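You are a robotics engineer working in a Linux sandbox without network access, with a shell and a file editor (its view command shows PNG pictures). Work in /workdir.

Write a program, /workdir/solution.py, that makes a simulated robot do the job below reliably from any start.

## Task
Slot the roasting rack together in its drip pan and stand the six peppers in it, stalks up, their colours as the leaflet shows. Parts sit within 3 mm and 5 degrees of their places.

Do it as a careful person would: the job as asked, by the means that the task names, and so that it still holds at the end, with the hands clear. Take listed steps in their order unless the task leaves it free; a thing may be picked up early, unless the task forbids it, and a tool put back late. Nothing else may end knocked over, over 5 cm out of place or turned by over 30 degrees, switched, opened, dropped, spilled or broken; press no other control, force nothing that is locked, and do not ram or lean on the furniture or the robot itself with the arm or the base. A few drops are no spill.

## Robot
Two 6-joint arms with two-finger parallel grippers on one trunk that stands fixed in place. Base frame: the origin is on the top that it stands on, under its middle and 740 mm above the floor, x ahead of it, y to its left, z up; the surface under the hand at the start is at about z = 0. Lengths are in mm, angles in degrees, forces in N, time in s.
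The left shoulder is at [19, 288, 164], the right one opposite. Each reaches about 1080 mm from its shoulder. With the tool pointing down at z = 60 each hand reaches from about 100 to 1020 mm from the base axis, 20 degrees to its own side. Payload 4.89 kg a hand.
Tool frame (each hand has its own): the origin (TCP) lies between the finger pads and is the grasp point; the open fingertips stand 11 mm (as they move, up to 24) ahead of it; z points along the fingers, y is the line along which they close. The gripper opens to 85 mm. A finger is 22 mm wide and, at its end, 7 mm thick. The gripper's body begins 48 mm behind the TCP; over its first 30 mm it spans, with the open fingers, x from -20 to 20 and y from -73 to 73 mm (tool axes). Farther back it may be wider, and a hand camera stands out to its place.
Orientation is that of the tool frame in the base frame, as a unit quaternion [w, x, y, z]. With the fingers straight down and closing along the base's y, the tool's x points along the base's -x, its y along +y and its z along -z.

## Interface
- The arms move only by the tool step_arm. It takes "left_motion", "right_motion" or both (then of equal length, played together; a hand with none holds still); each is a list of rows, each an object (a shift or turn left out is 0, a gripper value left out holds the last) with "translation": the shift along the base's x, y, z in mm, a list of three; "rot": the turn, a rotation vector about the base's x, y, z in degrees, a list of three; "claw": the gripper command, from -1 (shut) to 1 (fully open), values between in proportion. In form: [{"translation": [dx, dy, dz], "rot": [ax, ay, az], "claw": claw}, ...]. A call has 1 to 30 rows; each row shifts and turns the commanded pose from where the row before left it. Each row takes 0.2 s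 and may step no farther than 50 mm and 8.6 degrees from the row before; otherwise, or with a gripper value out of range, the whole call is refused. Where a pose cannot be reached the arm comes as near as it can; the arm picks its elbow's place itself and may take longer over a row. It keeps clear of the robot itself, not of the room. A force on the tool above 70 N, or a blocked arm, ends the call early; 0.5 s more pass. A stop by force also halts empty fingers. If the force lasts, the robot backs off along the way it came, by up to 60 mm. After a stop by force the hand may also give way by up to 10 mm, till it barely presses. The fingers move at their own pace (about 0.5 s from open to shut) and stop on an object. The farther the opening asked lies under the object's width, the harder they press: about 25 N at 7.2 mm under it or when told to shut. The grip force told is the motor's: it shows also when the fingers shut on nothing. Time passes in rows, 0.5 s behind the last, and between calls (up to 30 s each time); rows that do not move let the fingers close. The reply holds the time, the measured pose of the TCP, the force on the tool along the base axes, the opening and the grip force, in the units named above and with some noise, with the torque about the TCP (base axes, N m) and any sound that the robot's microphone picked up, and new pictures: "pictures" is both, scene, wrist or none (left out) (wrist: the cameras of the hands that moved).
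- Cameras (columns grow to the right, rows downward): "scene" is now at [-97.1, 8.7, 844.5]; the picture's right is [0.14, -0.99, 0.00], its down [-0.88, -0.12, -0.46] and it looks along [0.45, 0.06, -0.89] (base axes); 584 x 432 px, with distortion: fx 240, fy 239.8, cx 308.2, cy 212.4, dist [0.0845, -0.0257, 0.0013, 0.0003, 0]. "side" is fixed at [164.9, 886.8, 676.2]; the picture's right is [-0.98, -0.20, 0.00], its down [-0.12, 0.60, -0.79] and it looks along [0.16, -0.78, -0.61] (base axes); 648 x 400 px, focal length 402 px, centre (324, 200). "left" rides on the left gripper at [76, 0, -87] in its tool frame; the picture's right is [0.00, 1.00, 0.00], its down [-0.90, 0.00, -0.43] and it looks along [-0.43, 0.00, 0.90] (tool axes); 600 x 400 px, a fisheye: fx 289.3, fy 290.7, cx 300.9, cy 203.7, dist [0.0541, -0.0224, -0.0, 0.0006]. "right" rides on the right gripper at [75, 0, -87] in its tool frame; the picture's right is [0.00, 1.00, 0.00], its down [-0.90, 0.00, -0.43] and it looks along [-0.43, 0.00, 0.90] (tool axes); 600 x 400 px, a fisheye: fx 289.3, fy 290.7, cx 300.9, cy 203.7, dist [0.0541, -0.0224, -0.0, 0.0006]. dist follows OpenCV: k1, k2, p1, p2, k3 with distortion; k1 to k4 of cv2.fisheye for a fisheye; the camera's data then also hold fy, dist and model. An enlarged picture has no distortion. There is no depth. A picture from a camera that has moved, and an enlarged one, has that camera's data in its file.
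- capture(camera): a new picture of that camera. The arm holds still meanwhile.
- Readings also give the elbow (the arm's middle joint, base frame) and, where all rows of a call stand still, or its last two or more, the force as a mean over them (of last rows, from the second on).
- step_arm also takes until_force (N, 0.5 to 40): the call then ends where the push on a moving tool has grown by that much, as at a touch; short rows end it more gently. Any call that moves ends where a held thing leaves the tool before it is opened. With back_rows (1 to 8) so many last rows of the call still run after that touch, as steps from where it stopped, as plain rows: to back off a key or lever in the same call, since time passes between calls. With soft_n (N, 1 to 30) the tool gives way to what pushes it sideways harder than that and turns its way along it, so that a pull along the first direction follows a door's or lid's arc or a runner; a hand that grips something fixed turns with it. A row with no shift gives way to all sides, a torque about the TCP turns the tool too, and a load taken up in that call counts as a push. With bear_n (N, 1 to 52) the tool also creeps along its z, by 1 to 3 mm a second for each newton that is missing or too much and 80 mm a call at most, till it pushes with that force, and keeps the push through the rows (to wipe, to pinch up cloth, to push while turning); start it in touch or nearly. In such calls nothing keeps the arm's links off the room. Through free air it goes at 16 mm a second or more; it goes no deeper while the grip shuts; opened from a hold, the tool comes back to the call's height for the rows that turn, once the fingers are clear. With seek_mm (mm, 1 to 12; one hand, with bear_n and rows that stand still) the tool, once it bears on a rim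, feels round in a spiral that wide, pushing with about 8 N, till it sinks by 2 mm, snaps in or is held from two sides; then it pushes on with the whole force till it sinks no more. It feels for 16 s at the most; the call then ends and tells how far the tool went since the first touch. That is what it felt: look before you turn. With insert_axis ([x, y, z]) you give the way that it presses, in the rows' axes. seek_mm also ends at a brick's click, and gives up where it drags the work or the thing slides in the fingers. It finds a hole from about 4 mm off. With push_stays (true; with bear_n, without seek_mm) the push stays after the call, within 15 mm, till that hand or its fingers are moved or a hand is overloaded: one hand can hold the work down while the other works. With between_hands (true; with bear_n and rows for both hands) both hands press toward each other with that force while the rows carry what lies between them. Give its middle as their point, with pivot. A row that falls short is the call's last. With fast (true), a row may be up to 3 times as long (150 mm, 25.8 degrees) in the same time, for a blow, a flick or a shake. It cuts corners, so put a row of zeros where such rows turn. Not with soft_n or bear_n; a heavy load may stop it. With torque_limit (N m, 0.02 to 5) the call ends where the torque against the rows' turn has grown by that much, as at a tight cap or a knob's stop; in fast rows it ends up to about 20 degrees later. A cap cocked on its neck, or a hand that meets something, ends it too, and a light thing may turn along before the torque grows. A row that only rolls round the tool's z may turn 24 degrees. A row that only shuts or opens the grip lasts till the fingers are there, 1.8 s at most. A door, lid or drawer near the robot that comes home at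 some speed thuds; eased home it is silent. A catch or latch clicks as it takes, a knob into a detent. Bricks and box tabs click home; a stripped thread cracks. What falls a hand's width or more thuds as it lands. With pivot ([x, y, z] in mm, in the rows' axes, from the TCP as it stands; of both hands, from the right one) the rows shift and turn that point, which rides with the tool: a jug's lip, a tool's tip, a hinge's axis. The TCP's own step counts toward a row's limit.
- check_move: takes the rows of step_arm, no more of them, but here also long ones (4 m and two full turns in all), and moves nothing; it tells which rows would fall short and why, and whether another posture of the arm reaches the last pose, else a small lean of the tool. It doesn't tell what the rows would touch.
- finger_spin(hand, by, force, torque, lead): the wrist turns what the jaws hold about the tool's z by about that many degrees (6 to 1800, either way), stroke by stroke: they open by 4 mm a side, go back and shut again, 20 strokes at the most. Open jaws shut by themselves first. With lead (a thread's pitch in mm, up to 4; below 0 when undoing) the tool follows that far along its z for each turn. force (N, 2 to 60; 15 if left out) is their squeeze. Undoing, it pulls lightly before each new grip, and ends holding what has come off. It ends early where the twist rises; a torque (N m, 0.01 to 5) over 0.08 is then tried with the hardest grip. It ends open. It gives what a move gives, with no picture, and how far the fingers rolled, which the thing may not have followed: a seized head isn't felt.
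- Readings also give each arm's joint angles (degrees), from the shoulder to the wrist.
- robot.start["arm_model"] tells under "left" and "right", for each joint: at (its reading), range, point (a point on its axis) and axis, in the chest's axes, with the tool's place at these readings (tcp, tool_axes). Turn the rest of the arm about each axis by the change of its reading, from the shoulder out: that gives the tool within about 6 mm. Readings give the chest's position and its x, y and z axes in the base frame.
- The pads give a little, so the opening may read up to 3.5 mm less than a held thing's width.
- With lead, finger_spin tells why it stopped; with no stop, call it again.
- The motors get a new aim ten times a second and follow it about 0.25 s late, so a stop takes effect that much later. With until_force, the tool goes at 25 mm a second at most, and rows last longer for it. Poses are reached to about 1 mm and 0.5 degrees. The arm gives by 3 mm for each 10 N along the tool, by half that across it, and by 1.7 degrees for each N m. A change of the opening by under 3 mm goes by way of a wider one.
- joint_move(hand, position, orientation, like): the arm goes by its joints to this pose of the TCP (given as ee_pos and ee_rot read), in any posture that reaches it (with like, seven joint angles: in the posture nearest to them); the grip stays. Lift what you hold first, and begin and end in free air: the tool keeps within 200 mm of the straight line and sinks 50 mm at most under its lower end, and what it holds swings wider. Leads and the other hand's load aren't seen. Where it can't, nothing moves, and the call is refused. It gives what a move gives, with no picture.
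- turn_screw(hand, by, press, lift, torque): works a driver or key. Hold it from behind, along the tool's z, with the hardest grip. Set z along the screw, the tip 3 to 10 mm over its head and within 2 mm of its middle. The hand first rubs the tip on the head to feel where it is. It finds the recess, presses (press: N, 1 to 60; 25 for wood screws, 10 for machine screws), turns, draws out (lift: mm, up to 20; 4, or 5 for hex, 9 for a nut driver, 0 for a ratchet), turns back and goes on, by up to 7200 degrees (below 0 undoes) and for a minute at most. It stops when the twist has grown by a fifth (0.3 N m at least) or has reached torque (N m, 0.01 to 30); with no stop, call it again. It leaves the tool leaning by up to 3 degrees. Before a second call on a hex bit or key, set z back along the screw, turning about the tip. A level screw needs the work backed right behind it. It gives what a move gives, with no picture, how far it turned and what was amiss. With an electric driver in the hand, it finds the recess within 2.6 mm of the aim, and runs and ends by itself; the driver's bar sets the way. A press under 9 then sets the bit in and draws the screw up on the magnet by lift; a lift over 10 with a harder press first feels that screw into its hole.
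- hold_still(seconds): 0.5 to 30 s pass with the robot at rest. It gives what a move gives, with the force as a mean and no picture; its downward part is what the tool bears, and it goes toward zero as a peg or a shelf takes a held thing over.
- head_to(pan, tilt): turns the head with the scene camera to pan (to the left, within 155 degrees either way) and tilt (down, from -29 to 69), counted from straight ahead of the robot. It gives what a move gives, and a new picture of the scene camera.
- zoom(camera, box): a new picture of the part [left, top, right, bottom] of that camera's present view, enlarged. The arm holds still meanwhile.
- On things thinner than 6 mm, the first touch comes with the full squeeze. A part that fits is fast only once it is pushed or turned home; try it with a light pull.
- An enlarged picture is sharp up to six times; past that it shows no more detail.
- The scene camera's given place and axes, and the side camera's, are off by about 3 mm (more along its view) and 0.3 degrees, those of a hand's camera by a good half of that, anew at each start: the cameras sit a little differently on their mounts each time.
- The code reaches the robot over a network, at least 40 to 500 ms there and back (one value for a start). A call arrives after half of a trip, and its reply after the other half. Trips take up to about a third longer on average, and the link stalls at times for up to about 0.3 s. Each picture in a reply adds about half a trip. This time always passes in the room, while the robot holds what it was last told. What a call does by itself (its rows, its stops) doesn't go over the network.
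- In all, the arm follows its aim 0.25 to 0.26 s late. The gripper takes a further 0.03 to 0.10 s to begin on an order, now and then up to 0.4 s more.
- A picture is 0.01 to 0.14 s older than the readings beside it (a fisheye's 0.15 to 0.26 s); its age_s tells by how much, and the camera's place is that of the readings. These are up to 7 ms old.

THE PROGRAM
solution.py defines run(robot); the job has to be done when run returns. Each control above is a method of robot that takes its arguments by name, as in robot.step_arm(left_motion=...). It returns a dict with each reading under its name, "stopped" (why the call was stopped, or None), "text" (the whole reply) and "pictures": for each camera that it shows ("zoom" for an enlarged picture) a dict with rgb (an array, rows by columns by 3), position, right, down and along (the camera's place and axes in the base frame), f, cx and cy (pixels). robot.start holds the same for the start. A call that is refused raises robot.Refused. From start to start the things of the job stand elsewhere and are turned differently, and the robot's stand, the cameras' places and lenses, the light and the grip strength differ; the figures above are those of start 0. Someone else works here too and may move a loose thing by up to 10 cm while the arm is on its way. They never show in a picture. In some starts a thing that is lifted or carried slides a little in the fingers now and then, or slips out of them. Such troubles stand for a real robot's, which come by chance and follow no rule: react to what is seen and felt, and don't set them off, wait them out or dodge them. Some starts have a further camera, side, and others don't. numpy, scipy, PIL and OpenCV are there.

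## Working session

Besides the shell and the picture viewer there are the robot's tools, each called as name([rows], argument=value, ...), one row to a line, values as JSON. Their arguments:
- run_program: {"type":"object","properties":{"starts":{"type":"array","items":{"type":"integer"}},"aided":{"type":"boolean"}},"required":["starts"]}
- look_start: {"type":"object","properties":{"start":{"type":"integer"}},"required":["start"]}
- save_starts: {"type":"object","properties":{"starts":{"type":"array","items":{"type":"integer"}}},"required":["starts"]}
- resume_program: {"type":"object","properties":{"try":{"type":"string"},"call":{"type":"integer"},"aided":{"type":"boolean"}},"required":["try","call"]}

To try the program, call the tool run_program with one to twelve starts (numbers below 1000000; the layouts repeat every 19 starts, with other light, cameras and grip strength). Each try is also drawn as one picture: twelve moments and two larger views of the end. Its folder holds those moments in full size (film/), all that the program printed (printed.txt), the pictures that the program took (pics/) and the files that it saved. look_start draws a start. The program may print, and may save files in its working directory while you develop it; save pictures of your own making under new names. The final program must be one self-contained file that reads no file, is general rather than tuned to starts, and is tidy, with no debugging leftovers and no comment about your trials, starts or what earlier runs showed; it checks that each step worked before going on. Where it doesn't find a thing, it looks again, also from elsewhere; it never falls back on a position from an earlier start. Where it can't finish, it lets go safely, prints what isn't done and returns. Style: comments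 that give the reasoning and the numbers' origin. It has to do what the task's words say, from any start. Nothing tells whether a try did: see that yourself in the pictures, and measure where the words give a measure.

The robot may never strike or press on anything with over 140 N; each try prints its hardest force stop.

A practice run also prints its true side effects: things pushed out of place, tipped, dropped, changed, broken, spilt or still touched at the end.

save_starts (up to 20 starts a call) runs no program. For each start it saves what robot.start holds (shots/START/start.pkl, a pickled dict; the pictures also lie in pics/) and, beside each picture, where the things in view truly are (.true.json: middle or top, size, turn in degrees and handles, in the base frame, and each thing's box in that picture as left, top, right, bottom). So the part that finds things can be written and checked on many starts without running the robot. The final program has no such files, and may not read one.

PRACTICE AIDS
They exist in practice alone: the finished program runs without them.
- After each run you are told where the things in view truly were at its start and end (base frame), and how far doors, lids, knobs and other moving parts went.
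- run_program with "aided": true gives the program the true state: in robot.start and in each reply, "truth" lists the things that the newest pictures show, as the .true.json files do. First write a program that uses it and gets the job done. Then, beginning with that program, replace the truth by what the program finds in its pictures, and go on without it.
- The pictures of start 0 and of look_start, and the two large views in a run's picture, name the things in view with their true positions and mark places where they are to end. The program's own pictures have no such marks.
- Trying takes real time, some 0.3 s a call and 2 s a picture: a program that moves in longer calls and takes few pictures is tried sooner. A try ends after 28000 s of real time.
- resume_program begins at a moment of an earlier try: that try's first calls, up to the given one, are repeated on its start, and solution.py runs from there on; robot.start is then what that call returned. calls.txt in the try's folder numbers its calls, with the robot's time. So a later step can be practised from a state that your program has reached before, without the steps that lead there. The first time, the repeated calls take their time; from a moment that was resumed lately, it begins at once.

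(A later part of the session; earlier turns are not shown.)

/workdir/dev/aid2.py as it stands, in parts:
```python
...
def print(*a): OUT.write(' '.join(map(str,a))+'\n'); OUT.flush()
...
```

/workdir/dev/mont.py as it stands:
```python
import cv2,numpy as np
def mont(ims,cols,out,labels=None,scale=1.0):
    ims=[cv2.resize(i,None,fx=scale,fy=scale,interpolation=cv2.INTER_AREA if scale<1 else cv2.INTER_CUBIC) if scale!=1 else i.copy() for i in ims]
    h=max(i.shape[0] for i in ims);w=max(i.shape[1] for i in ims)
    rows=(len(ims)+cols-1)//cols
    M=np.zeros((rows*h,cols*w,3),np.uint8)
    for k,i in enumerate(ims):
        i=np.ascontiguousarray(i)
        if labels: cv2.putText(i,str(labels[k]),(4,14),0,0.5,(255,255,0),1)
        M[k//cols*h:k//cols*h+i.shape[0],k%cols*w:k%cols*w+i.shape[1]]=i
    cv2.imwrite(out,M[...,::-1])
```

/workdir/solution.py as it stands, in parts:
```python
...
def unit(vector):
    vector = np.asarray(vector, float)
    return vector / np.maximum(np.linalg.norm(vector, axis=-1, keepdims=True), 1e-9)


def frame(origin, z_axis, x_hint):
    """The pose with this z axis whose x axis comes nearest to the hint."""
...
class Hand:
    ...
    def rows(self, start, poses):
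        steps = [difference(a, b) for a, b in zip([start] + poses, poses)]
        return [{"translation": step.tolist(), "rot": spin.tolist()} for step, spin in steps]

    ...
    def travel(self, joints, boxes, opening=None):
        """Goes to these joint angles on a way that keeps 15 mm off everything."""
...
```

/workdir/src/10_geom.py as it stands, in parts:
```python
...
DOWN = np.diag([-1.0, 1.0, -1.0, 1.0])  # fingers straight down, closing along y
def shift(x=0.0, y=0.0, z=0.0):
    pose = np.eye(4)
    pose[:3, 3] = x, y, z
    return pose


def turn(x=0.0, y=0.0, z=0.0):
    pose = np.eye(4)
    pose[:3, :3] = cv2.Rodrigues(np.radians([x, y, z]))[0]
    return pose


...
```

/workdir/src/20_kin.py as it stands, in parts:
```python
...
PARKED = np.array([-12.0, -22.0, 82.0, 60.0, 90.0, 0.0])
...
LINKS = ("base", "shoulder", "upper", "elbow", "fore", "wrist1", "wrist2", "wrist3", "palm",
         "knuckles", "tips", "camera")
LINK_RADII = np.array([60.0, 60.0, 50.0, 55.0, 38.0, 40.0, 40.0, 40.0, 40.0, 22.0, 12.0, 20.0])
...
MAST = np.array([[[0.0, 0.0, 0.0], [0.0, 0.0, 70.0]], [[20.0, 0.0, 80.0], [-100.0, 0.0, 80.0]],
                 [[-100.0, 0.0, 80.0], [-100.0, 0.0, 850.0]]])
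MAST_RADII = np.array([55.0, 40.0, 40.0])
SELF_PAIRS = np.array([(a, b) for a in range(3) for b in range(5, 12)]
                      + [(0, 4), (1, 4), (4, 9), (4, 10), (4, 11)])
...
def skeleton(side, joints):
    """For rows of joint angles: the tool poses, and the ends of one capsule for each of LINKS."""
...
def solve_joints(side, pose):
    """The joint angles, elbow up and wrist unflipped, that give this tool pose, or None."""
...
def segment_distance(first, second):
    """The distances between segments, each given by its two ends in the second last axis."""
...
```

run_program(starts=[19,20,25,26,28,31,36,43], aided=true)

```text
start 19: the program crashed; ended at 47 s after 26 calls; force stops 0; side effects: none; picture: runs/014_start19/film.png
truly, at the start (base frame, mm): drip pan middle [341.0, 107.0, 13.0], turned -89.0 degrees; rack end middle [340.0, -60.0, 51.0], turned 0.0 degrees; rack rail middle [228.0, 405.0, 26.0], turned -94.0 degrees; rack end middle [340.0, -107.0, 51.0], turned 0.0 degrees; rack rail middle [276.0, 401.0, 26.0], turned -94.0 degrees; holed plate middle [378.0, 395.0, 24.0], turned -94.0 degrees; red pepper middle [398.0, -223.0, 24.0], turned -4.0 degrees; yellow pepper middle [282.0, -170.0, 24.0], turned 4.0 degrees; green pepper middle [282.0, -276.0, 24.0], turned 3.0 degrees; green pepper middle [398.0, -170.0, 24.0], turned -175.0 degrees; yellow pepper middle [398.0, -276.0, 24.0], turned 178.0 degrees; red pepper middle [282.0, -223.0, 24.0], turned 174.0 degrees; roasting rack leaflet middle [611.0, 139.0, 133.0], turned -90.0 degrees; blue dish cloth middle [331.0, -422.0, 19.0]
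truly, at the end (base frame, mm): drip pan middle [341.0, 107.0, 13.0], turned -89.0 degrees; rack end middle [340.0, -60.0, 51.0], turned 0.0 degrees; rack rail middle [228.0, 405.0, 26.0], turned -94.0 degrees; rack end middle [340.0, -107.0, 51.0], turned 0.0 degrees; rack rail middle [276.0, 401.0, 26.0], turned -94.0 degrees; holed plate middle [378.0, 395.0, 24.0], turned -94.0 degrees; red pepper middle [398.0, -223.0, 24.0], turned -4.0 degrees; yellow pepper middle [282.0, -170.0, 24.0], turned 4.0 degrees; green pepper middle [282.0, -276.0, 24.0], turned 3.0 degrees; green pepper middle [398.0, -170.0, 24.0], turned -175.0 degrees; yellow pepper middle [398.0, -276.0, 24.0], turned 178.0 degrees; red pepper middle [282.0, -223.0, 24.0], turned 174.0 degrees; pepper board middle [340.0, -175.0, 12.0], turned -90.0 degrees; blue dish cloth middle [331.0, -422.0, 19.0]; roasting rack leaflet middle [611.0, 139.0, 133.0], turned -90.0 degrees
Traceback (most recent call last):
  File "solution.py", line 655, in run
    if a.view(h,t,az,el,dist): a.watch('survey',a.snap(h,'survey'))
                               ~~~~~~~^^^^^^^^^^^^^^^^^^^^^^^^^^^^^
  File "solution.py", line 577, in watch
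    p=min(cand,key=lambda p:np.linalg.norm(c_of(p)-c)); d=c-c_of(p); dt=t['tilt']-lean(p.pose)
ValueError: min() iterable argument is empty

start 20: the program crashed; ended at 55 s after 26 calls; force stops 0; side effects: none; picture: runs/014_start20/film.png
truly, at the start (base frame, mm): drip pan middle [339.0, 126.0, 13.0], turned -1.0 degrees; rack end middle [340.0, -60.0, 51.0], turned 0.0 degrees; rack rail middle [240.0, 405.0, 26.0], turned -90.0 degrees; rack end middle [340.0, -107.0, 51.0], turned 0.0 degrees; rack rail middle [288.0, 405.0, 26.0], turned -90.0 degrees; holed plate middle [415.0, 406.0, 24.0], turned 92.0 degrees; red pepper middle [398.0, -223.0, 24.0], turned -4.0 degrees; yellow pepper middle [282.0, -170.0, 24.0], turned 4.0 degrees; green pepper middle [282.0, -276.0, 24.0], turned 3.0 degrees; green pepper middle [398.0, -170.0, 24.0], turned -175.0 degrees; yellow pepper middle [398.0, -276.0, 24.0], turned 178.0 degrees; red pepper middle [282.0, -223.0, 24.0], turned 174.0 degrees; roasting rack leaflet middle [605.0, 155.0, 133.0], turned -91.0 degrees; blue dish cloth middle [331.0, -422.0, 19.0]
truly, at the end (base frame, mm): drip pan middle [339.0, 126.0, 13.0], turned -1.0 degrees; rack end middle [340.0, -60.0, 51.0], turned 0.0 degrees; rack rail middle [240.0, 405.0, 26.0], turned -90.0 degrees; rack end middle [340.0, -107.0, 51.0], turned 0.0 degrees; rack rail middle [288.0, 405.0, 26.0], turned -90.0 degrees; holed plate middle [415.0, 406.0, 24.0], turned 92.0 degrees; red pepper middle [398.0, -223.0, 24.0], turned -4.0 degrees; yellow pepper middle [282.0, -170.0, 24.0], turned 4.0 degrees; green pepper middle [282.0, -276.0, 24.0], turned 3.0 degrees; green pepper middle [398.0, -170.0, 24.0],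 turned -175.0 degrees; yellow pepper middle [398.0, -276.0, 24.0], turned 178.0 degrees; red pepper middle [282.0, -223.0, 24.0], turned 174.0 degrees; pepper board middle [340.0, -175.0, 12.0], turned -90.0 degrees; blue dish cloth middle [331.0, -422.0, 19.0]; roasting rack leaflet middle [605.0, 155.0, 133.0], turned -91.0 degrees
Traceback (most recent call last):
  File "solution.py", line 655, in run
    if a.view(h,t,az,el,dist): a.watch('survey',a.snap(h,'survey'))
                               ~~~~~~~^^^^^^^^^^^^^^^^^^^^^^^^^^^^^
  File "solution.py", line 577, in watch
    p=min(cand,key=lambda p:np.linalg.norm(c_of(p)-c)); d=c-c_of(p); dt=t['tilt']-lean(p.pose)
ValueError: min() iterable argument is empty

start 25: the program crashed; ended at 47 s after 26 calls; force stops 0; side effects: none; picture: runs/014_start25/film.png
truly, at the start (base frame, mm): drip pan middle [208.0, 109.0, 13.0], turned -5.0 degrees; rack end middle [290.0, -60.0, 51.0], turned 0.0 degrees; rack rail middle [198.0, 409.0, 26.0], turned -86.0 degrees; rack end middle [290.0, -107.0, 51.0], turned 0.0 degrees; rack rail middle [245.0, 412.0, 26.0], turned -86.0 degrees; holed plate middle [347.0, 419.0, 24.0], turned -86.0 degrees; red pepper middle [348.0, -223.0, 24.0], turned -4.0 degrees; yellow pepper middle [232.0, -170.0, 24.0], turned 4.0 degrees; green pepper middle [232.0, -276.0, 24.0], turned 3.0 degrees; green pepper middle [348.0, -170.0, 24.0], turned -175.0 degrees; yellow pepper middle [348.0, -276.0, 24.0], turned 178.0 degrees; red pepper middle [232.0, -223.0, 24.0], turned 174.0 degrees; roasting rack leaflet middle [547.0, 135.0, 133.0], turned -91.0 degrees; blue dish cloth middle [281.0, -422.0, 19.0]
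truly, at the end (base frame, mm): drip pan middle [208.0, 109.0, 13.0], turned -5.0 degrees; rack end middle [290.0, -60.0, 51.0], turned 0.0 degrees; rack rail middle [198.0, 409.0, 26.0], turned -86.0 degrees; rack end middle [290.0, -107.0, 51.0], turned 0.0 degrees; rack rail middle [245.0, 412.0, 26.0], turned -86.0 degrees; holed plate middle [347.0, 419.0, 24.0], turned -86.0 degrees; red pepper middle [348.0, -223.0, 24.0], turned -4.0 degrees; yellow pepper middle [232.0, -170.0, 24.0], turned 4.0 degrees; green pepper middle [232.0, -276.0, 24.0], turned 3.0 degrees; green pepper middle [348.0, -170.0, 24.0], turned -175.0 degrees; yellow pepper middle [348.0, -276.0, 24.0], turned 178.0 degrees; red pepper middle [232.0, -223.0, 24.0], turned 174.0 degrees; pepper board middle [290.0, -175.0, 12.0], turned -90.0 degrees; roasting rack leaflet middle [547.0, 135.0, 133.0], turned -91.0 degrees; blue dish cloth middle [281.0, -422.0, 19.0]
Traceback (most recent call last):
  File "solution.py", line 655, in run
    if a.view(h,t,az,el,dist): a.watch('survey',a.snap(h,'survey'))
                               ~~~~~~~^^^^^^^^^^^^^^^^^^^^^^^^^^^^^
  File "solution.py", line 577, in watch
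    p=min(cand,key=lambda p:np.linalg.norm(c_of(p)-c)); d=c-c_of(p); dt=t['tilt']-lean(p.pose)
ValueError: min() iterable argument is empty

start 26: the program ran to its end; ended at 612 s after 343 calls; force stops 0; side effects: none; picture: runs/014_start26/film.png
truly, at the start (base frame, mm): drip pan middle [285.0, 120.0, 13.0], turned 3.0 degrees; rack end middle [340.0, -60.0, 51.0], turned 0.0 degrees; rack rail middle [231.0, 402.0, 26.0], turned -95.0 degrees; rack end middle [340.0, -107.0, 51.0], turned 0.0 degrees; rack rail middle [279.0, 397.0, 26.0], turned -95.0 degrees; holed plate middle [380.0, 388.0, 24.0], turned -95.0 degrees; red pepper middle [398.0, -223.0, 24.0], turned -4.0 degrees; yellow pepper middle [282.0, -170.0, 24.0], turned 4.0 degrees; green pepper middle [282.0, -276.0, 24.0], turned 3.0 degrees; green pepper middle [398.0, -170.0, 24.0], turned -175.0 degrees; yellow pepper middle [398.0, -276.0, 24.0], turned 178.0 degrees; red pepper middle [282.0, -223.0, 24.0], turned 174.0 degrees; roasting rack leaflet middle [582.0, 144.0, 133.0], turned -90.0 degrees; blue dish cloth middle [331.0, -422.0, 19.0]; pepper board middle [340.0, -175.0, 12.0], turned -90.0 degrees; rack board middle [331.0, 393.0, 11.0], turned -95.0 degrees
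truly, at the end (base frame, mm): drip pan middle [285.0, 120.0, 13.0], turned 3.0 degrees; rack end middle [190.0, 115.0, 46.0], turned 93.0 degrees; rack rail middle [288.0, 66.0, 49.0], turned 3.0 degrees; rack end middle [380.0, 125.0, 46.0], turned 93.0 degrees; rack rail middle [283.0, 174.0, 49.0], turned 3.0 degrees; holed plate middle [285.0, 120.0, 79.0], turned -177.0 degrees; red pepper middle [231.0, 85.0, 67.0], turned 119.0 degrees; yellow pepper middle [287.0, 88.0, 67.0], turned 123.0 degrees; green pepper middle [343.0, 91.0, 67.0], turned 83.0 degrees; green pepper middle [227.0, 149.0, 67.0], turned 84.0 degrees; yellow pepper middle [283.0, 152.0, 68.0], turned -117.0 degrees; red pepper middle [339.0, 155.0, 68.0], turned -118.0 degrees

start 28: the program ran to its end; ended at 370 s after 202 calls; force stops 0; side effects: none; picture: runs/014_start28/film.png
truly, at the start (base frame, mm): drip pan middle [254.0, 182.0, 13.0], turned 164.0 degrees; rack end middle [340.0, -10.0, 51.0], turned 0.0 degrees; rack rail middle [240.0, 455.0, 26.0], turned -90.0 degrees; rack end middle [340.0, -57.0, 51.0], turned 0.0 degrees; rack rail middle [288.0, 455.0, 26.0], turned -90.0 degrees; holed plate middle [396.0, 462.0, 24.0], turned 78.0 degrees; red pepper middle [398.0, -173.0, 24.0], turned -4.0 degrees; yellow pepper middle [282.0, -120.0, 24.0], turned 4.0 degrees; green pepper middle [282.0, -226.0, 24.0], turned 3.0 degrees; green pepper middle [398.0, -120.0, 24.0], turned -175.0 degrees; yellow pepper middle [398.0, -226.0, 24.0], turned 178.0 degrees; red pepper middle [282.0, -173.0, 24.0], turned 174.0 degrees; roasting rack leaflet middle [609.0, 190.0, 133.0], turned -92.0 degrees; blue dish cloth middle [331.0, -372.0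, 19.0]; pepper board middle [340.0, -125.0, 12.0], turned -90.0 degrees; rack board middle [340.0, 455.0, 11.0], turned -90.0 degrees
truly, at the end (base frame, mm): drip pan middle [254.0, 182.0, 13.0], turned 164.0 degrees; rack end middle [344.0, 155.0, 46.0], turned 74.0 degrees; rack rail middle [270.0, 232.0, 65.0], turned -17.0 degrees; rack end middle [162.0, 208.0, 46.0], turned 74.0 degrees; rack rail middle [237.0, 131.0, 57.0], turned 164.0 degrees; holed plate middle [254.0, 182.0, 101.0], turned -16.0 degrees; red pepper middle [398.0, -173.0, 24.0], turned -4.0 degrees; yellow pepper middle [282.0, -120.0, 24.0], turned 4.0 degrees; green pepper middle [282.0, -226.0, 24.0], turned 3.0 degrees; green pepper middle [398.0, -120.0, 24.0], turned -175.0 degrees; yellow pepper middle [398.0, -226.0, 24.0], turned 178.0 degrees; red pepper middle [282.0, -173.0, 24.0], turned 174.0 degrees

start 31: the program ran to its end; ended at 485 s after 274 calls; force stops 0; side effects: none; picture: runs/014_start31/film.png
truly, at the start (base frame, mm): drip pan middle [96.0, 186.0, 13.0], turned -160.0 degrees; rack end middle [290.0, -10.0, 51.0], turned 0.0 degrees; rack rail middle [190.0, 455.0, 26.0], turned -90.0 degrees; rack end middle [290.0, -57.0, 51.0], turned 0.0 degrees; rack rail middle [238.0, 455.0, 26.0], turned -90.0 degrees; holed plate middle [413.0, 465.0, 24.0], turned 177.0 degrees; red pepper middle [348.0, -173.0, 24.0], turned -4.0 degrees; yellow pepper middle [232.0, -120.0, 24.0], turned 4.0 degrees; green pepper middle [232.0, -226.0, 24.0], turned 3.0 degrees; green pepper middle [348.0, -120.0, 24.0], turned -175.0 degrees; yellow pepper middle [348.0, -226.0, 24.0], turned 178.0 degrees; red pepper middle [232.0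, -173.0, 24.0], turned 174.0 degrees; roasting rack leaflet middle [531.0, 154.0, 133.0], turned -90.0 degrees; pepper board middle [290.0, -125.0, 12.0], turned -90.0 degrees; blue dish cloth middle [281.0, -372.0, 19.0]
truly, at the end (base frame, mm): drip pan middle [96.0, 182.0, 13.0], turned -159.0 degrees; rack end middle [185.0, 216.0, 46.0], turned 111.0 degrees; rack rail middle [190.0, 455.0, 26.0], turned -90.0 degrees; rack end middle [8.0, 149.0, 46.0], turned -69.0 degrees; rack rail middle [116.0, 132.0, 49.0], turned -159.0 degrees; holed plate middle [96.0, 182.0, 79.0], turned 21.0 degrees; red pepper middle [348.0, -173.0, 24.0], turned -5.0 degrees; yellow pepper middle [85.0, 212.0, 67.0], turned 121.0 degrees; green pepper middle [32.0, 193.0, 67.0], turned 101.0 degrees; green pepper middle [160.0, 172.0, 67.0], turned 84.0 degrees; yellow pepper middle [107.0, 152.0, 67.0], turned 127.0 degrees; red pepper middle [232.0, -173.0, 24.0], turned 172.0 degrees

start 36: the program ran to its end; ended at 690 s after 346 calls; force stops 0; side effects: none; picture: runs/014_start36/film.png
truly, at the start (base frame, mm): drip pan middle [301.0, 118.0, 13.0], turned -155.0 degrees; rack end middle [340.0, -60.0, 51.0], turned 0.0 degrees; rack rail middle [228.0, 421.0, 26.0], turned -97.0 degrees; rack end middle [340.0, -107.0, 51.0], turned 0.0 degrees; rack rail middle [276.0, 414.0, 26.0], turned -97.0 degrees; holed plate middle [377.0, 401.0, 24.0], turned -97.0 degrees; red pepper middle [398.0, -223.0, 24.0], turned -4.0 degrees; yellow pepper middle [282.0, -170.0, 24.0], turned 4.0 degrees; green pepper middle [282.0, -276.0, 24.0], turned 3.0 degrees; green pepper middle [398.0, -170.0, 24.0], turned -175.0 degrees; yellow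 pepper middle [398.0, -276.0, 24.0], turned 178.0 degrees; red pepper middle [282.0, -223.0, 24.0], turned 174.0 degrees; roasting rack leaflet middle [607.0, 98.0, 133.0], turned -91.0 degrees; pepper board middle [340.0, -175.0, 12.0], turned -90.0 degrees; blue dish cloth middle [331.0, -422.0, 19.0]; rack board middle [327.0, 408.0, 11.0], turned -97.0 degrees
truly, at the end (base frame, mm): drip pan middle [301.0, 118.0, 13.0], turned -155.0 degrees; rack end middle [387.0, 158.0, 46.0], turned 115.0 degrees; rack rail middle [278.0, 167.0, 49.0], turned 25.0 degrees; rack end middle [215.0, 77.0, 46.0], turned -65.0 degrees; rack rail middle [296.0, 412.0, 19.0], turned -97.0 degrees; holed plate middle [301.0, 118.0, 79.0], turned -155.0 degrees; red pepper middle [338.0, 171.0, 67.0], turned 124.0 degrees; yellow pepper middle [288.0, 147.0, 68.0], turned -78.0 degrees; green pepper middle [237.0, 124.0, 67.0], turned 20.0 degrees; green pepper middle [365.0, 113.0, 67.0], turned 86.0 degrees; yellow pepper middle [315.0, 89.0, 67.0], turned 105.0 degrees; red pepper middle [264.0, 66.0, 67.0], turned 123.0 degrees

start 43: the program ran to its end; ended at 544 s after 289 calls; force stops 0; side effects: none; picture: runs/014_start43/film.png
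truly, at the start (base frame, mm): drip pan middle [248.0, 156.0, 13.0], turned 93.0 degrees; rack end middle [290.0, -10.0, 51.0], turned 0.0 degrees; rack rail middle [196.0, 459.0, 26.0], turned -88.0 degrees; rack end middle [290.0, -57.0, 51.0], turned 0.0 degrees; rack rail middle [244.0, 461.0, 26.0], turned -88.0 degrees; holed plate middle [346.0, 464.0, 24.0], turned -88.0 degrees; red pepper middle [348.0, -173.0, 24.0], turned -4.0 degrees; yellow pepper middle [232.0, -120.0, 24.0], turned 4.0 degrees; green pepper middle [232.0, -226.0, 24.0], turned 3.0 degrees; green pepper middle [348.0, -120.0, 24.0], turned -175.0 degrees; yellow pepper middle [348.0, -226.0, 24.0], turned 178.0 degrees; red pepper middle [232.0, -173.0, 24.0], turned 174.0 degrees; roasting rack leaflet middle [542.0, 183.0, 133.0], turned -90.0 degrees; blue dish cloth middle [281.0, -372.0, 19.0]; pepper board middle [290.0, -125.0, 12.0], turned -90.0 degrees
truly, at the end (base frame, mm): drip pan middle [249.0, 156.0, 13.0], turned 93.0 degrees; rack end middle [254.0, 61.0, 46.0], turned 3.0 degrees; rack rail middle [196.0, 459.0, 26.0], turned -88.0 degrees; rack end middle [244.0, 251.0, 46.0], turned 3.0 degrees; rack rail middle [195.0, 153.0, 49.0], turned -87.0 degrees; holed plate middle [248.0, 156.0, 79.0], turned -87.0 degrees; red pepper middle [283.0, 102.0, 67.0], turned 155.0 degrees; yellow pepper middle [280.0, 158.0, 67.0], turned 174.0 degrees; green pepper middle [277.0, 214.0, 67.0], turned 174.0 degrees; green pepper middle [219.0, 98.0, 67.0], turned 75.0 degrees; yellow pepper middle [217.0, 154.0, 67.0], turned 93.0 degrees; red pepper middle [232.0, -173.0, 24.0], turned 174.0 degrees
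```

```bash
cd /workdir; for d in runs/014*; do echo $d; grep -E -B3 '!!|SETBACK' $d/log.txt | cut -c1-330; grep -E 'NO PLAN|no view|FINAL' $d/log.txt | sed "s/('[a-z ]*', //g"; done
```

```text
runs/014_start19
runs/014_start20
runs/014_start25
runs/014_start26
== end right cost 4 clear 8.4 35.0 G [ 0.  0. 70.] [ 0.  0. -1.] plan s 0.1 t=82
   grip t=91.6 w=4.1
   lifted t=93.2 w=4.1
  !! hover rack end held off by [ 0. -0. -7.] now [190. 113.  79.] 93.0 0 t=41
  !! observer rack end held off by [ 0. -0. -7.] now [190. 113.  79.] 93.0 0 t=107
--
   t=393.6 width 31.6->31.6 stop False [-0.3 -0.3 -0.4] [-0.5 -0.5  0.1] [0.0, -0.03, -0.03]
== red left cost 29 clear 7.5 4.4 G [-15.   0.  68.] [ 0.97 -0.   -0.26] plan s 1.2 t=398
   grip t=416.7 w=31.6
  !! lifted red pepper held off by [ 2.  0. -0.] now [ 283. -224.   83.] 166.0 83 t=419
FINAL [13.0, 0), 46.0, 0), 49.0, 0), 46.0, 0), 49.0, 0), 79.0, 0), 67.0, 1), 67.0, 1), 67.0, 0), 67.0, 1), 68.0, 1), 68.0, 0)]
runs/014_start28
   grip t=182.2 w=4.0
   lifted t=184.0 w=4.0
   t=211.9 width 4.0->4.0 stop True [ 0.4  0.2 15.7] [-0.6  0.1  0.6] [-0.01, -0.02, -0.05]
  !! after rack rail  off by [-2.  2.  8.] now [237. 132.  57.] 164.0 5 t=217
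== rail right cost 7 clear 5.1 38.3 G [ 0.  0. 39.] [ 0.  0. -1.] plan s 0.2 t=197
   grip t=240.0 w=4.0
   lifted t=242.0 w=4.0
  !! observer rack rail held off by [ 2. -2. -2.] now [270. 232.  93.] -17.0 6 t=254
   t=263.7 width 4.0->4.0 stop True [-0.1  0.4 25.7] [-0.4 -1.3  0. ] [-0.04, 0.03, 0.04]
  !! after rack rail  off by [ 2. -2. 16.] now [271. 232.  65.] -17.0 0 t=254
  !! after rack rail  off by [ 0. -1.  9.] now [237. 131.  57.] 164.0 5 t=254
--
   grip t=289.9 w=6.2
   lifted t=292.0 w=6.2
   t=313.2 width 6.2->6.2 stop True [ 0.1  0.3 21.9] [-0.3  0.6 -0.6] [0.01, 0.0, 0.03]
  !! after holed plate  off by [ 0.  0. 22.] now [254. 182. 101.] -16.0 0 t=318
NO PLAN green
NO PLAN yellow
NO PLAN red
NO PLAN red
NO PLAN yellow
NO PLAN green
FINAL [13.0, 0), 46.0, 2), 65.0, 0), 46.0, 2), 57.0, 5), 101.0, 0), 24.0, 83), 24.0, 83), 24.0, 83), 24.0, 83), 24.0, 83), 24.0, 83)]
runs/014_start31
   t=112.1 width 3.9->3.9 stop True [ 0.2  0.2 18. ] [-0.9 -0.8 -0.4] [-0.01, 0.01, -0.02]
== end left cost 5 clear 31.9 30.7 G [ 0.  0. 70.] [ 0.  0. -1.] plan s 0.1 t=117
   grip t=139.7 w=3.9
  !! lifted rack end held off by [  1.   0. -19.] now [292. -58.  67.] 0.0 0 t=141
   lifted t=141.3 w=3.9
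  !! hover rack end held off by [  0.  -1. -20.] now [  7. 153.  67.] -70.0 0 t=147
  !! observer rack end held off by [  0.  -1. -19.] now [  7. 153.  68.] -70.0 0 t=147
   t=165.6 width 3.9->3.9 stop True [-0.3 -0.8 21.7] [  1.6  -4.5 -16.2] [-0.09, 0.05, 0.15]
  !! after drip pan  off by [ 0. -4.  0.] now [ 96. 182.  13.] -159.0 0 t=170
  !! after rack end  off by [-0. -3.  0.] now [185. 215.  46.] 111.0 0 t=170
  !! after rack end  off by [ 0. -5.  0.] now [  7. 149.  46.] -69.0 0 t=170
NO PLAN rail
NO PLAN red
NO PLAN red
FINAL [13.0, 0), 46.0, 0), 26.0, 0), 46.0, 0), 49.0, 0), 79.0, 0), 24.0, 84), 67.0, 2), 67.0, 1), 67.0, 2), 67.0, 2), 24.0, 84)]
runs/014_start36
== end left cost 5 clear 8.4 35.0 G [ 0.  0. 70.] [ 0.  0. -1.] plan s 0.1 t=46
   grip t=106.8 w=3.8
   lifted t=108.5 w=3.8
  !! hover rack end held off by [ 1. -0. -5.] now [387. 158.  81.] 115.0 0 t=116
  !! observer rack end held off by [ 1. -0. -5.] now [387. 158.  81.] 115.0 0 t=116
--
   t=190.0 width 4.0->4.0 stop True [ 0.2 -0.3 16. ] [ 0.  -0.4 -0.3] [-0.04, -0.01, -0.02]
== rail right cost 10 clear 4.6 38.3 G [ 0.  0. 39.] [ 0.  0. -1.] plan s 0.1 t=178
   grip t=220.9 w=4.0
  !! lifted rack rail held off by [ 22.  -3. -56.] now [296. 412.  19.] -97.0 117 t=202
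   lifted t=222.9 w=0.2
  !! LOST the right hand was stopped on its way: stopped in row 1 (right hand): the held thing left the tool; the commanded pose is now the measured one at [273. 415.  97.] t=225.6 .0]
chest axes: [[1.0, 0.0, 0.0], [0.0, 1.0, 0.0], [0.0, 0.0, 1.0]]
head pan, tilt: [13.6, 62.7]
stopped in row 1 (right hand): the held thing left the tool; the commanded pose is now the measured one
  !! lost rack rail  off by [ 22.  -3. -56.] now [296. 412.  19.] -97.0 117 t=202
== rail right cost 9 clear 0.6 38.3 G [ 0.  0. 39.] [ 0.  0. -1.] plan s 0.1 t=237
   grip t=278.4 w=4.0
   lifted t=280.4 w=4.0
  !! hover rack rail held off by [ 0.  0. -7.] now [278. 167.  88.] 25.0 0 t=266
  !! observer rack rail held off by [ 0.  0. -7.] now [278. 167.  88.] 25.0 0 t=294
--
   grip t=481.9 w=31.2
   lifted t=484.1 w=31.2
   t=511.6 width 31.2->31.8 stop False [0.3 0.2 0. ] [-0.4  0.5 -1.1] [-0.02, 0.01, 0.01]
  !! after red pepper  off by [0. 1. 0.] now [264.  66.  67.] 122.0 3 t=497
FINAL [13.0, 0), 46.0, 0), 49.0, 0), 46.0, 0), 19.0, 117), 79.0, 0), 67.0, 0), 68.0, 2), 67.0, 1), 67.0, 1), 67.0, 2), 67.0, 2)]
runs/014_start43
   grip t=325.3 w=31.0
   lifted t=327.6 w=31.0
   t=359.3 width 31.0->31.0 stop False [-0.8 -0.5 -0.2] [-0.5  0.4  0.3] [-0.01, 0.0, -0.02]
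  !! after holed plate  off by [3. 0. 0.] now [251. 156.  79.] -87.0 0 t=364
  !! after green pepper  off by [ 3. -0.  0.] now [222.  98.  67.] 74.0 1 t=364
  !! after yellow pepper  off by [ 3. -0.  0.] now [219. 154.  67.] 93.0 5 t=364
--
   grip t=486.6 w=31.5
   lifted t=488.6 w=31.5
   t=513.5 width 31.5->31.5 stop False [-0.1 -0.3 -1.1] [ 1.4 -1.4 -0.4] [0.02, -0.02, 0.0]
  !! after holed plate  off by [-3.  0.  0.] now [248. 156.  79.] -87.0 0 t=518
  !! after green pepper  off by [-3.  0.  0.] now [219.  98.  67.] 75.0 1 t=518
NO PLAN rail
NO PLAN red
FINAL [13.0, 0), 46.0, 0), 26.0, 0), 46.0, 0), 49.0, 0), 79.0, 0), 67.0, 0), 67.0, 0), 67.0, 1), 67.0, 1), 67.0, 5), 24.0, 83)]
```

```bash
cd /workdir; python3 - <<'EOF'
import pickle
s=pickle.load(open('shots/0/start.pkl','rb'))
for j in s['arm_model']['right']['joints'] if 'joints' in s['arm_model']['right'] else s['arm_model']['right'].items(): print(j)
EOF
cat > dev/t_reach.py <<'EOF'
exec(open('src/10_geom.py').read()+open('src/20_kin.py').read())
def worst(side,q,oq):
    o='left' if side=='right' else 'right'
    poses,c=skeleton(side,q); other=skeleton(o,oq)[1][0]
    own=(segment_distance(c[:,SELF_PAIRS[:,0]],c[:,SELF_PAIRS[:,1]])-LINK_RADII[SELF_PAIRS].sum(1))[0]
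    fixed,radii=np.concatenate([MAST,other]),np.concatenate([MAST_RADII,LINK_RADII]); names=['m0','m1','m2']+['o'+l for l in LINKS]
    rest=(segment_distance(c[:,1:,None],fixed)-radii-LINK_RADII[1:,None])[0]
    i=own.argmin(); j=np.unravel_index(rest.argmin(),rest.shape)
    return '%4d %s-%s'%(own[i],LINKS[SELF_PAIRS[i,0]],LINKS[SELF_PAIRS[i,1]]) if own[i]<rest[j] else '%4d %s-%s'%(rest[j],LINKS[1+j[0]],names[j[1]])
for oq in (PARKED,np.array([40,-30,60,60,90,0.])):
  print(oq)
  for x,y in ((188,460),(188,400),(188,370),(165,400),(210,460),(210,400)):
    row=[]
    for tilt in (0,20,35,50):
        best=[]
        for f in (90,-90):
            T=shift(x,y,45)@turn(x=tilt)@turn(z=f)@DOWN; q=solve_joints('right',T)
            best.append('--' if q is None else worst('right',q,oq))
        row.append('%-22s'%max(best,key=lambda b:-999 if b=='--' else int(b.split()[0])))
    print(x,y,*row)
EOF
python3 dev/t_reach.py
```

```text
('at', [-1.9, -1.69, 0.0, 95.59, 93.89, 90.0, -1.92])
('range', [[-170.0, 170.0], [-95.0, 112.0], [0.0, 0.0], [2.0, 164.0], [-66.0, 273.0], [-170.0, 170.0], [-175.0, 175.0]])
('point', [[60.0, -420.0, 0.0], [64.6, -282.1, 0.0], [64.6, -282.1, 0.0], [47.7, -412.6, 424.9], [438.6, -425.6, 398.2], [442.8, -298.6, 398.2], [542.7, -301.9, 298.2]])
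('axis', [[0.0, 0.0, 1.0], [0.0332, 0.9994, 0.0], [0.0, 0.0, 0.0], [0.0332, 0.9994, 0.0], [-0.0332, -0.9994, 0.0], [-0.9995, 0.0332, 0.0001], [-0.0001, 0.0, -1.0]])
('slides', [False, False, False, False, False, False, False])
('tcp', [542.7, -301.9, 156.1])
('tool_axes', [[-1.0, -0.0004, 0.0001], [-0.0004, 1.0, 0.0], [-0.0001, 0.0, -1.0]])
[-12. -22.  82.  60.  90.   0.]
188 460    5 knuckles-obase      -3 wrist2-oshoulder   -26 wrist2-oshoulder   -14 wrist2-oshoulder 
188 400   -1 knuckles-obase       4 wrist2-oshoulder     2 wrist2-oshoulder    -4 wrist3-oshoulder 
188 370    3 knuckles-oshoulder    2 knuckles-oshoulder   -3 wrist3-oshoulder    -1 wrist3-oshoulder 
165 400  -23 knuckles-obase     -12 knuckles-obase     -19 wrist3-oshoulder   -27 wrist3-oshoulder 
210 460   25 knuckles-obase      10 wrist2-oshoulder    -9 wrist2-oshoulder     5 wrist2-oshoulder 
210 400   19 knuckles-obase      16 wrist2-oshoulder    17 wrist2-oshoulder    17 wrist3-oshoulder 
[ 40. -30.  60.  60.  90.   0.]
188 460    5 knuckles-obase      -2 knuckles-obase      -3 knuckles-obase      -3 knuckles-obase   
188 400   -1 knuckles-obase       6 knuckles-obase      14 knuckles-obase      16 tips-obase       
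188 370   10 knuckles-obase      24 knuckles-obase      27 tips-obase          27 tips-obase       
165 400  -23 knuckles-obase     -12 knuckles-obase      -5 tips-obase          -5 tips-obase       
210 460   25 knuckles-obase      19 knuckles-obase      18 knuckles-obase      18 knuckles-obase   
210 400   19 knuckles-obase      26 knuckles-obase      33 knuckles-obase      37 tips-obase       
```

```bash
cd /workdir; cat > dev/show.py <<'EOF'
import pickle,sys,glob
sys.path.insert(0,'dev')
from mont import mont
import cv2
# usage: show.py cols scale run:idx,idx ...
ims=[];lab=[]
for a in sys.argv[3:]:
    r,idx=a.split(':'); L=pickle.load(open(glob.glob(f'runs/{r}*/log.pkl')[0],'rb'))
    if idx=='': print([(i,l['tag']) for i,l in enumerate(L)]); continue
    for i in idx.split(','):
        sel=[int(i)] if i.isdigit() else [k for k,l in enumerate(L) if l['tag']==i]
        for k in sel: ims.append(L[k]['pic']['rgb']); lab.append(f"{r[-2:]}:{k} {L[k]['tag']}")
if ims: mont(ims,int(sys.argv[1]),'/tmp/m.png',lab,float(sys.argv[2]))
EOF
python3 dev/show.py 4 0.7 014_start36: | cut -c1-1500;  python3 dev/show.py 4 0.7 "014_start36:0,1,2,3,5,6,7,8,10,11,rail lost"
```

```text
[(0, 'survey'), (1, 'parked'), (2, 'parked'), (3, 'leaflet'), (4, 'pan'), (5, 'survey'), (6, 'survey'), (7, 'calibrate'), (8, 'calibrate'), (9, 'calibrate'), (10, 'survey'), (11, 'survey'), (12, 'calibrate'), (13, 'calibrate'), (14, 'calibrate'), (15, 'end before'), (16, 'end pre'), (17, 'end lifted'), (18, 'end hover'), (19, 'end observer'), (20, 'end observer raw'), (21, 'end left'), (22, 'end left other'), (23, 'end before'), (24, 'end pre'), (25, 'end lifted'), (26, 'end hover'), (27, 'end observer'), (28, 'end observer raw'), (29, 'end left'), (30, 'end left other'), (31, 'rail before'), (32,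 'rail pre'), (33, 'rail lifted'), (34, 'rail lost'), (35, 'rail lost'), (36, 'rail lost zoom'), (37, 'rail lost'), (38, 'rail lost zoom'), (39, 'rail lost'), (40, 'rail lost zoom'), (41, 'rail before'), (42, 'rail pre'), (43, 'rail lifted'), (44, 'rail hover'), (45, 'rail observer'), (46, 'rail observer raw'), (47, 'rail left'), (48, 'rail left other'), (49, 'plate before'), (50, 'plate pre'), (51, 'plate lifted'), (52, 'plate hover'), (53, 'plate observer'), (54, 'plate observer raw'), (55, 'plate left'), (56, 'plate left other'), (57, 'green before'), (58, 'green pre'), (59, 'green lifted'), (60, 'green hover'), (61, 'green left'), (62, 'yellow before'), (63, 'yellow pre'), (64, 'yellow lifted'), (65, 'yellow hover'), (66, 'yellow left'), (67, 'red before'), (68, 'red pre'), (69, 'red lifted'), (70, 'red hover'), (71, 'red observer'), (72, 'red observer raw'), (73, 'red left'), (7
```

View /tmp/m.png

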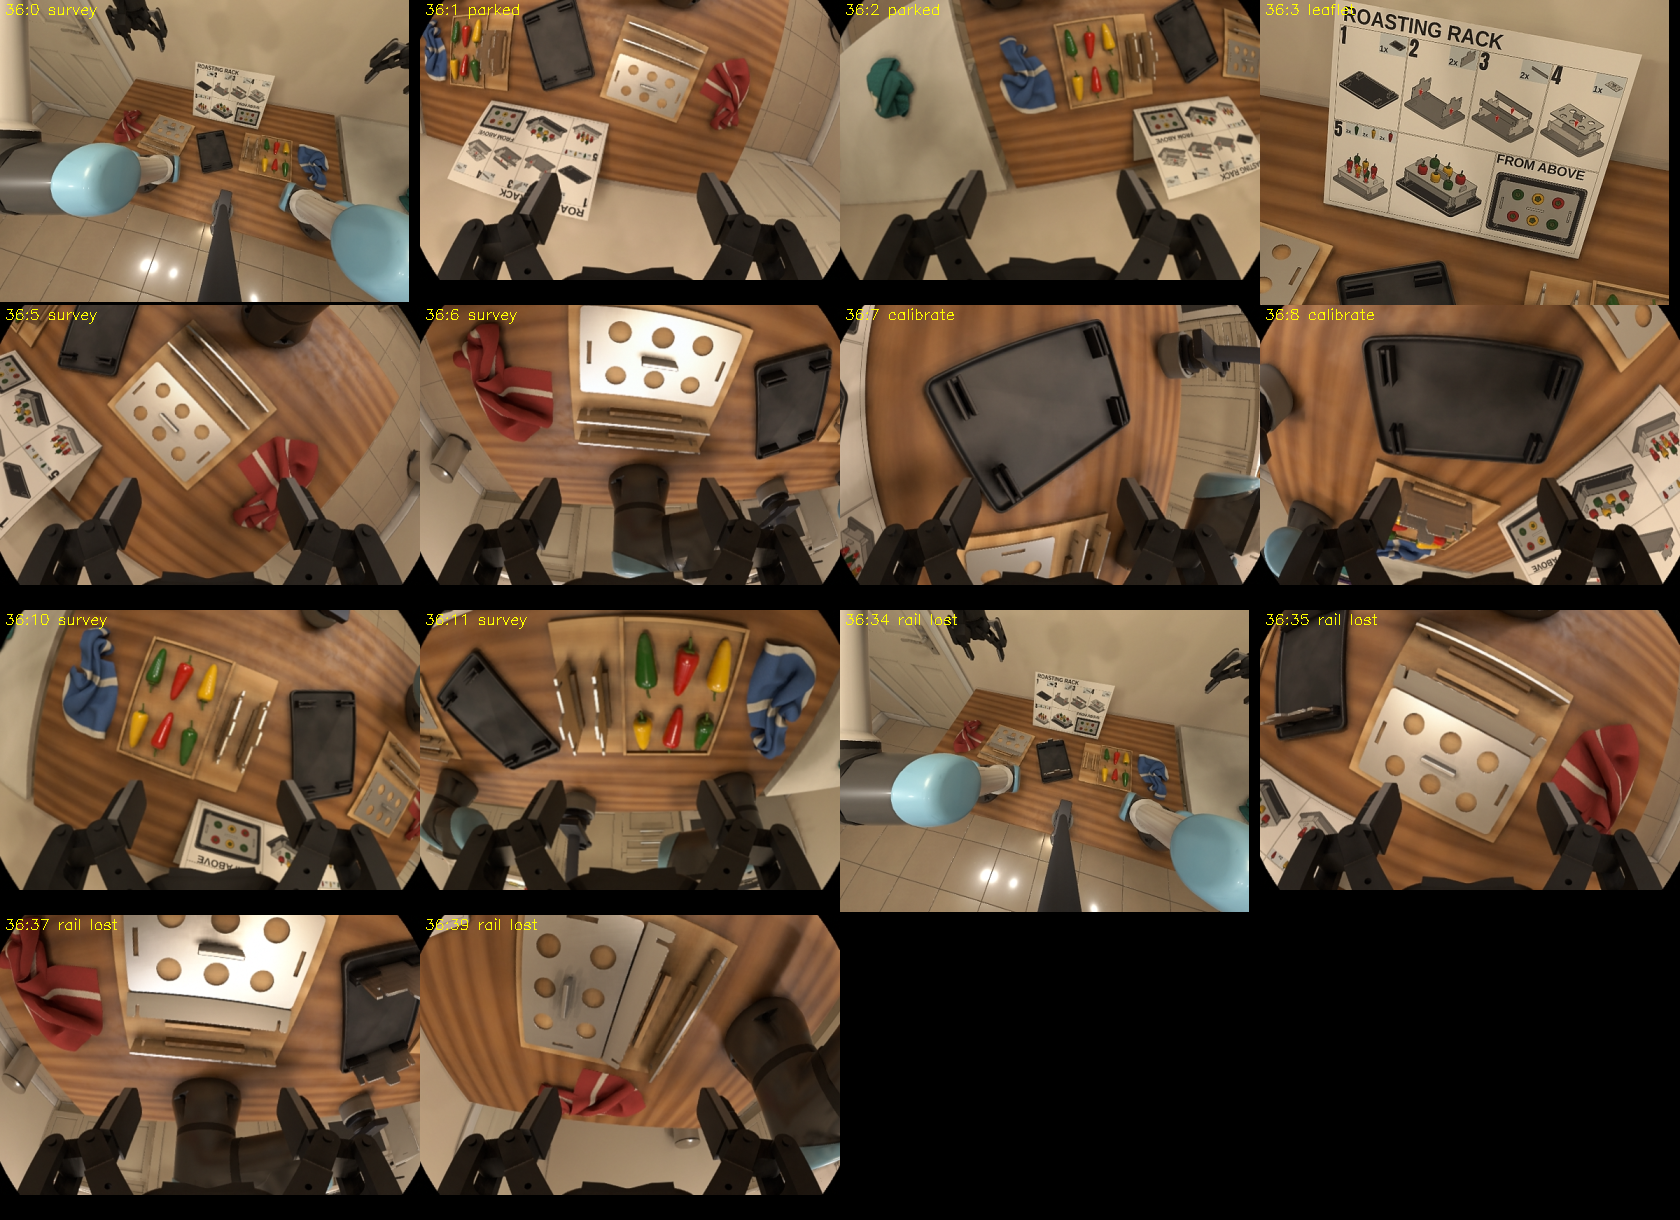

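```bash
cd /workdir; python3 dev/show.py 4 0.65 "014_start36:end observer,rail observer,plate observer" "014_start28:end observer,rail observer" "014_start26:plate observer,red observer" "014_start31:plate observer"
```

```text
(no output)
```

View /tmp/m.png

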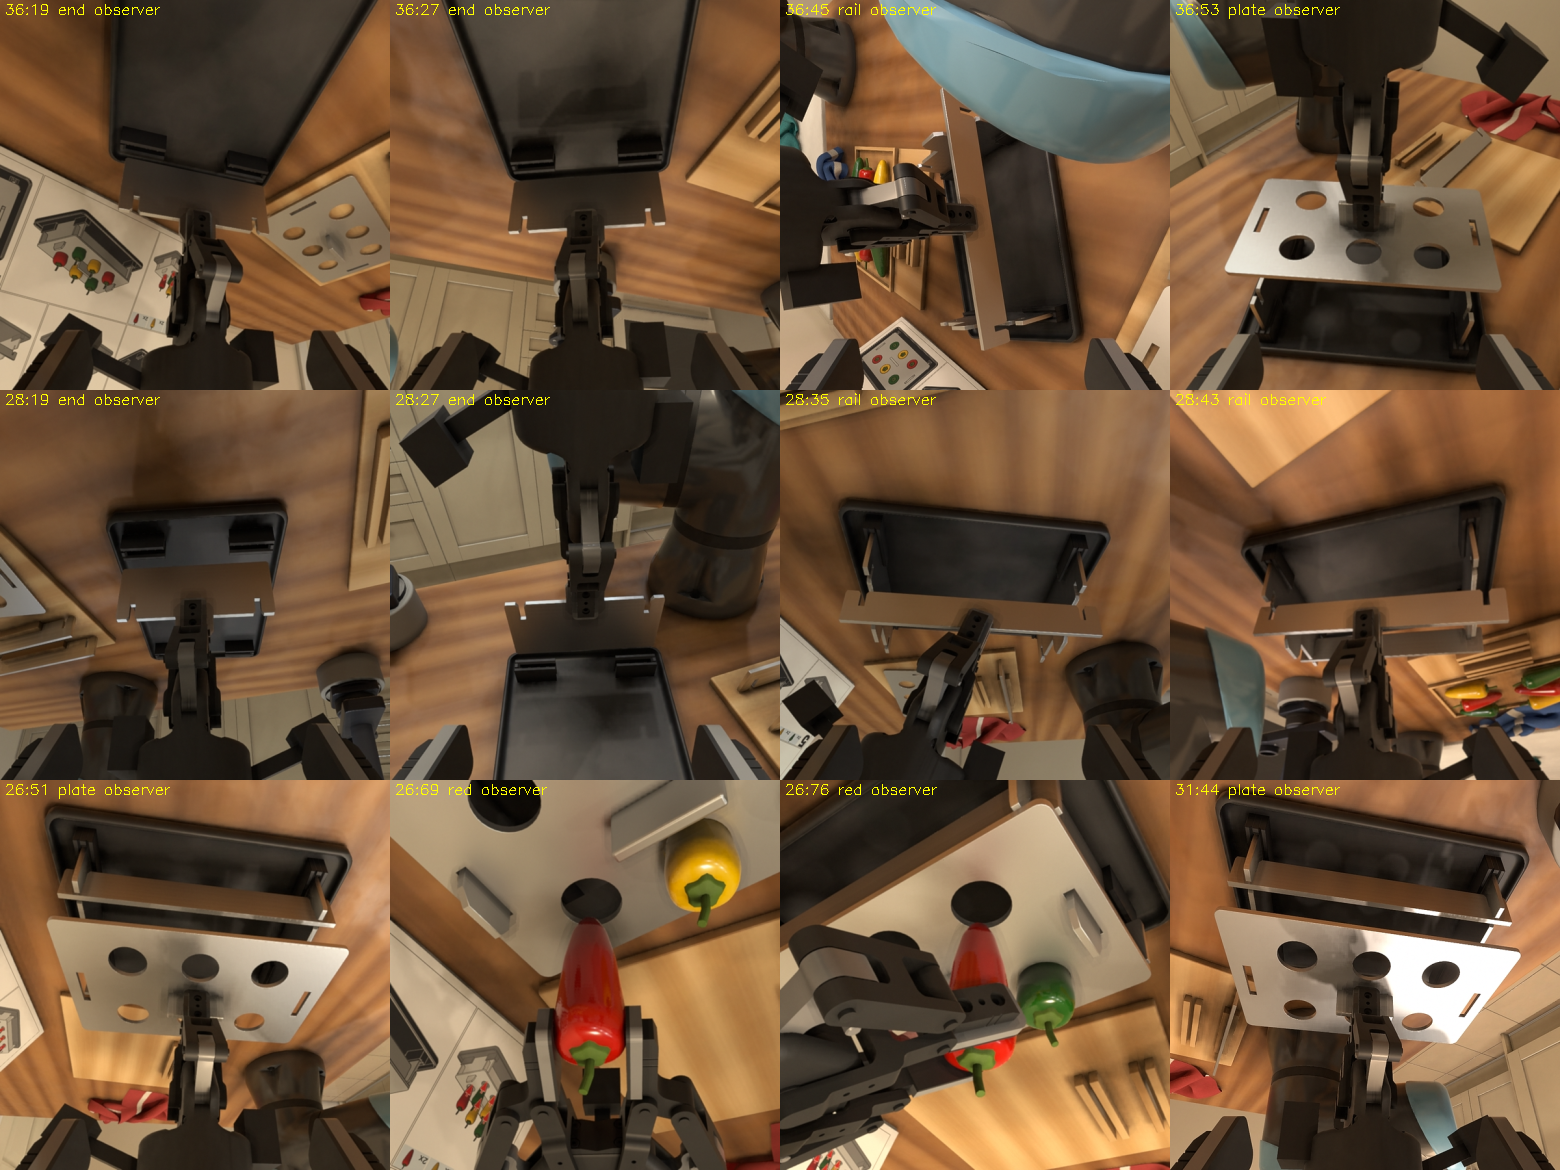

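```bash
cd /workdir; cat > dev/probe2.py <<'EOF'

def run(robot):
    L,R=Hand(robot,'left'),Hand(robot,'right'); L.other=R; R.other=L
    for h in (L,R): h.travel(PARKED,[])
    c=np.array([400,0,300.])
    A=frame(c,[0,1,-1],[0,-1,-1]) # camera up-ish
    if solve_joints('right',A) is None: A=A@turn(z=180)
    print('A',A.round(2).tolist())
    R.travel(solve_joints('right',A),[],4)
    def test(tag,B,direction,op):
        # B: final pose; approach from 150 mm along direction
        S=shift(*(unit(direction)*130))@B
        q=solve_joints('left',S)
        if q is None: print(tag,'no ik'); return
        try: L.travel(q,[],op)
        except Setback as e: print(tag,e); return
        poses=[shift(*(unit(direction)*d))@B for d in np.arange(116,-1,-4)]
        t=robot.check_move(left_motion=L.rows(L.aim,poses))['text']
        print(tag,op,'|',t[:230].replace('\n',' '))
    z=A[:3,2]; x=A[:3,0]; y=A[:3,1]
    for op in (24,60):
        B=frame(c,[0,-1,-1],[0,1,-1]); test('perp in plane',B,-B[:3,2],op)
        B=frame(c,[0,-1,-1],[1,0,0]); test('perp crossed',B,-B[:3,2],op)
        B=frame(c,[0,-1,-1],[-1,0,0]); test('perp crossed2',B,-B[:3,2],op)
        B=frame(c,[0,-1,-1],[0,1,-1]); test('perp sideways',B,z,op)
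        B=frame(c,[0,0,-1],[0,1,0]); test('45 deg sideways',B,[0,1,0],op)
EOF
cat src/10* src/20* src/30* src/40* dev/probe2.py > solution.py
```

```text
(no output)
```

run_program(starts=[0], aided=true)

```text
start 0: the program ran to its end; ended at 48 s after 19 calls; force stops 0; side effects: none; picture: runs/015_start0/film.png
truly, at the start (base frame, mm): drip pan middle [341.0, 107.0, 13.0], turned -89.0 degrees; rack end middle [340.0, -60.0, 51.0], turned 0.0 degrees; rack rail middle [228.0, 405.0, 26.0], turned -94.0 degrees; rack end middle [340.0, -107.0, 51.0], turned 0.0 degrees; rack rail middle [276.0, 401.0, 26.0], turned -94.0 degrees; holed plate middle [378.0, 395.0, 24.0], turned -94.0 degrees; red pepper middle [398.0, -223.0, 24.0], turned -4.0 degrees; yellow pepper middle [282.0, -170.0, 24.0], turned 4.0 degrees; green pepper middle [282.0, -276.0, 24.0], turned 3.0 degrees; green pepper middle [398.0, -170.0, 24.0], turned -175.0 degrees; yellow pepper middle [398.0, -276.0, 24.0], turned 178.0 degrees; red pepper middle [282.0, -223.0, 24.0], turned 174.0 degrees; roasting rack leaflet middle [611.0, 139.0, 133.0], turned -90.0 degrees; blue dish cloth middle [331.0, -422.0, 19.0]; pepper board middle [340.0, -175.0, 12.0], turned -90.0 degrees
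truly, at the end (base frame, mm): drip pan middle [341.0, 107.0, 13.0], turned -89.0 degrees; rack end middle [340.0, -60.0, 51.0], turned 0.0 degrees; rack rail middle [228.0, 405.0, 26.0], turned -94.0 degrees; rack end middle [340.0, -107.0, 51.0], turned 0.0 degrees; rack rail middle [276.0, 401.0, 26.0], turned -94.0 degrees; holed plate middle [378.0, 395.0, 24.0], turned -94.0 degrees; red pepper middle [398.0, -223.0, 24.0], turned -4.0 degrees; yellow pepper middle [282.0, -170.0, 24.0], turned 4.0 degrees; green pepper middle [282.0, -276.0, 24.0], turned 3.0 degrees; green pepper middle [398.0, -170.0, 24.0], turned -175.0 degrees; yellow pepper middle [398.0, -276.0, 24.0], turned 178.0 degrees; red pepper middle [282.0, -223.0, 24.0], turned 174.0 degrees; roasting rack leaflet middle [611.0, 139.0, 133.0], turned -90.0 degrees; pepper board middle [340.0, -175.0, 12.0], turned -90.0 degrees; rack board middle [328.0, 398.0, 11.0], turned -94.0 degrees
A [[0.0, -1.0, 0.0, 400.0], [-0.71, 0.0, 0.71, 0.0], [-0.71, -0.0, -0.71, 300.0], [0.0, 0.0, 0.0, 1.0]]
perp in plane 24 | every row is in reach
perp crossed no ik
perp crossed2 24 | every row is in reach
perp sideways 24 | every row is in reach
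45 deg sideways 24 | every row is in reach
perp in plane 60 | every row is in reach
perp crossed no ik
perp crossed2 60 | every row is in reach
perp sideways 60 | every row is in reach
45 deg sideways 60 | every row is in reach
```

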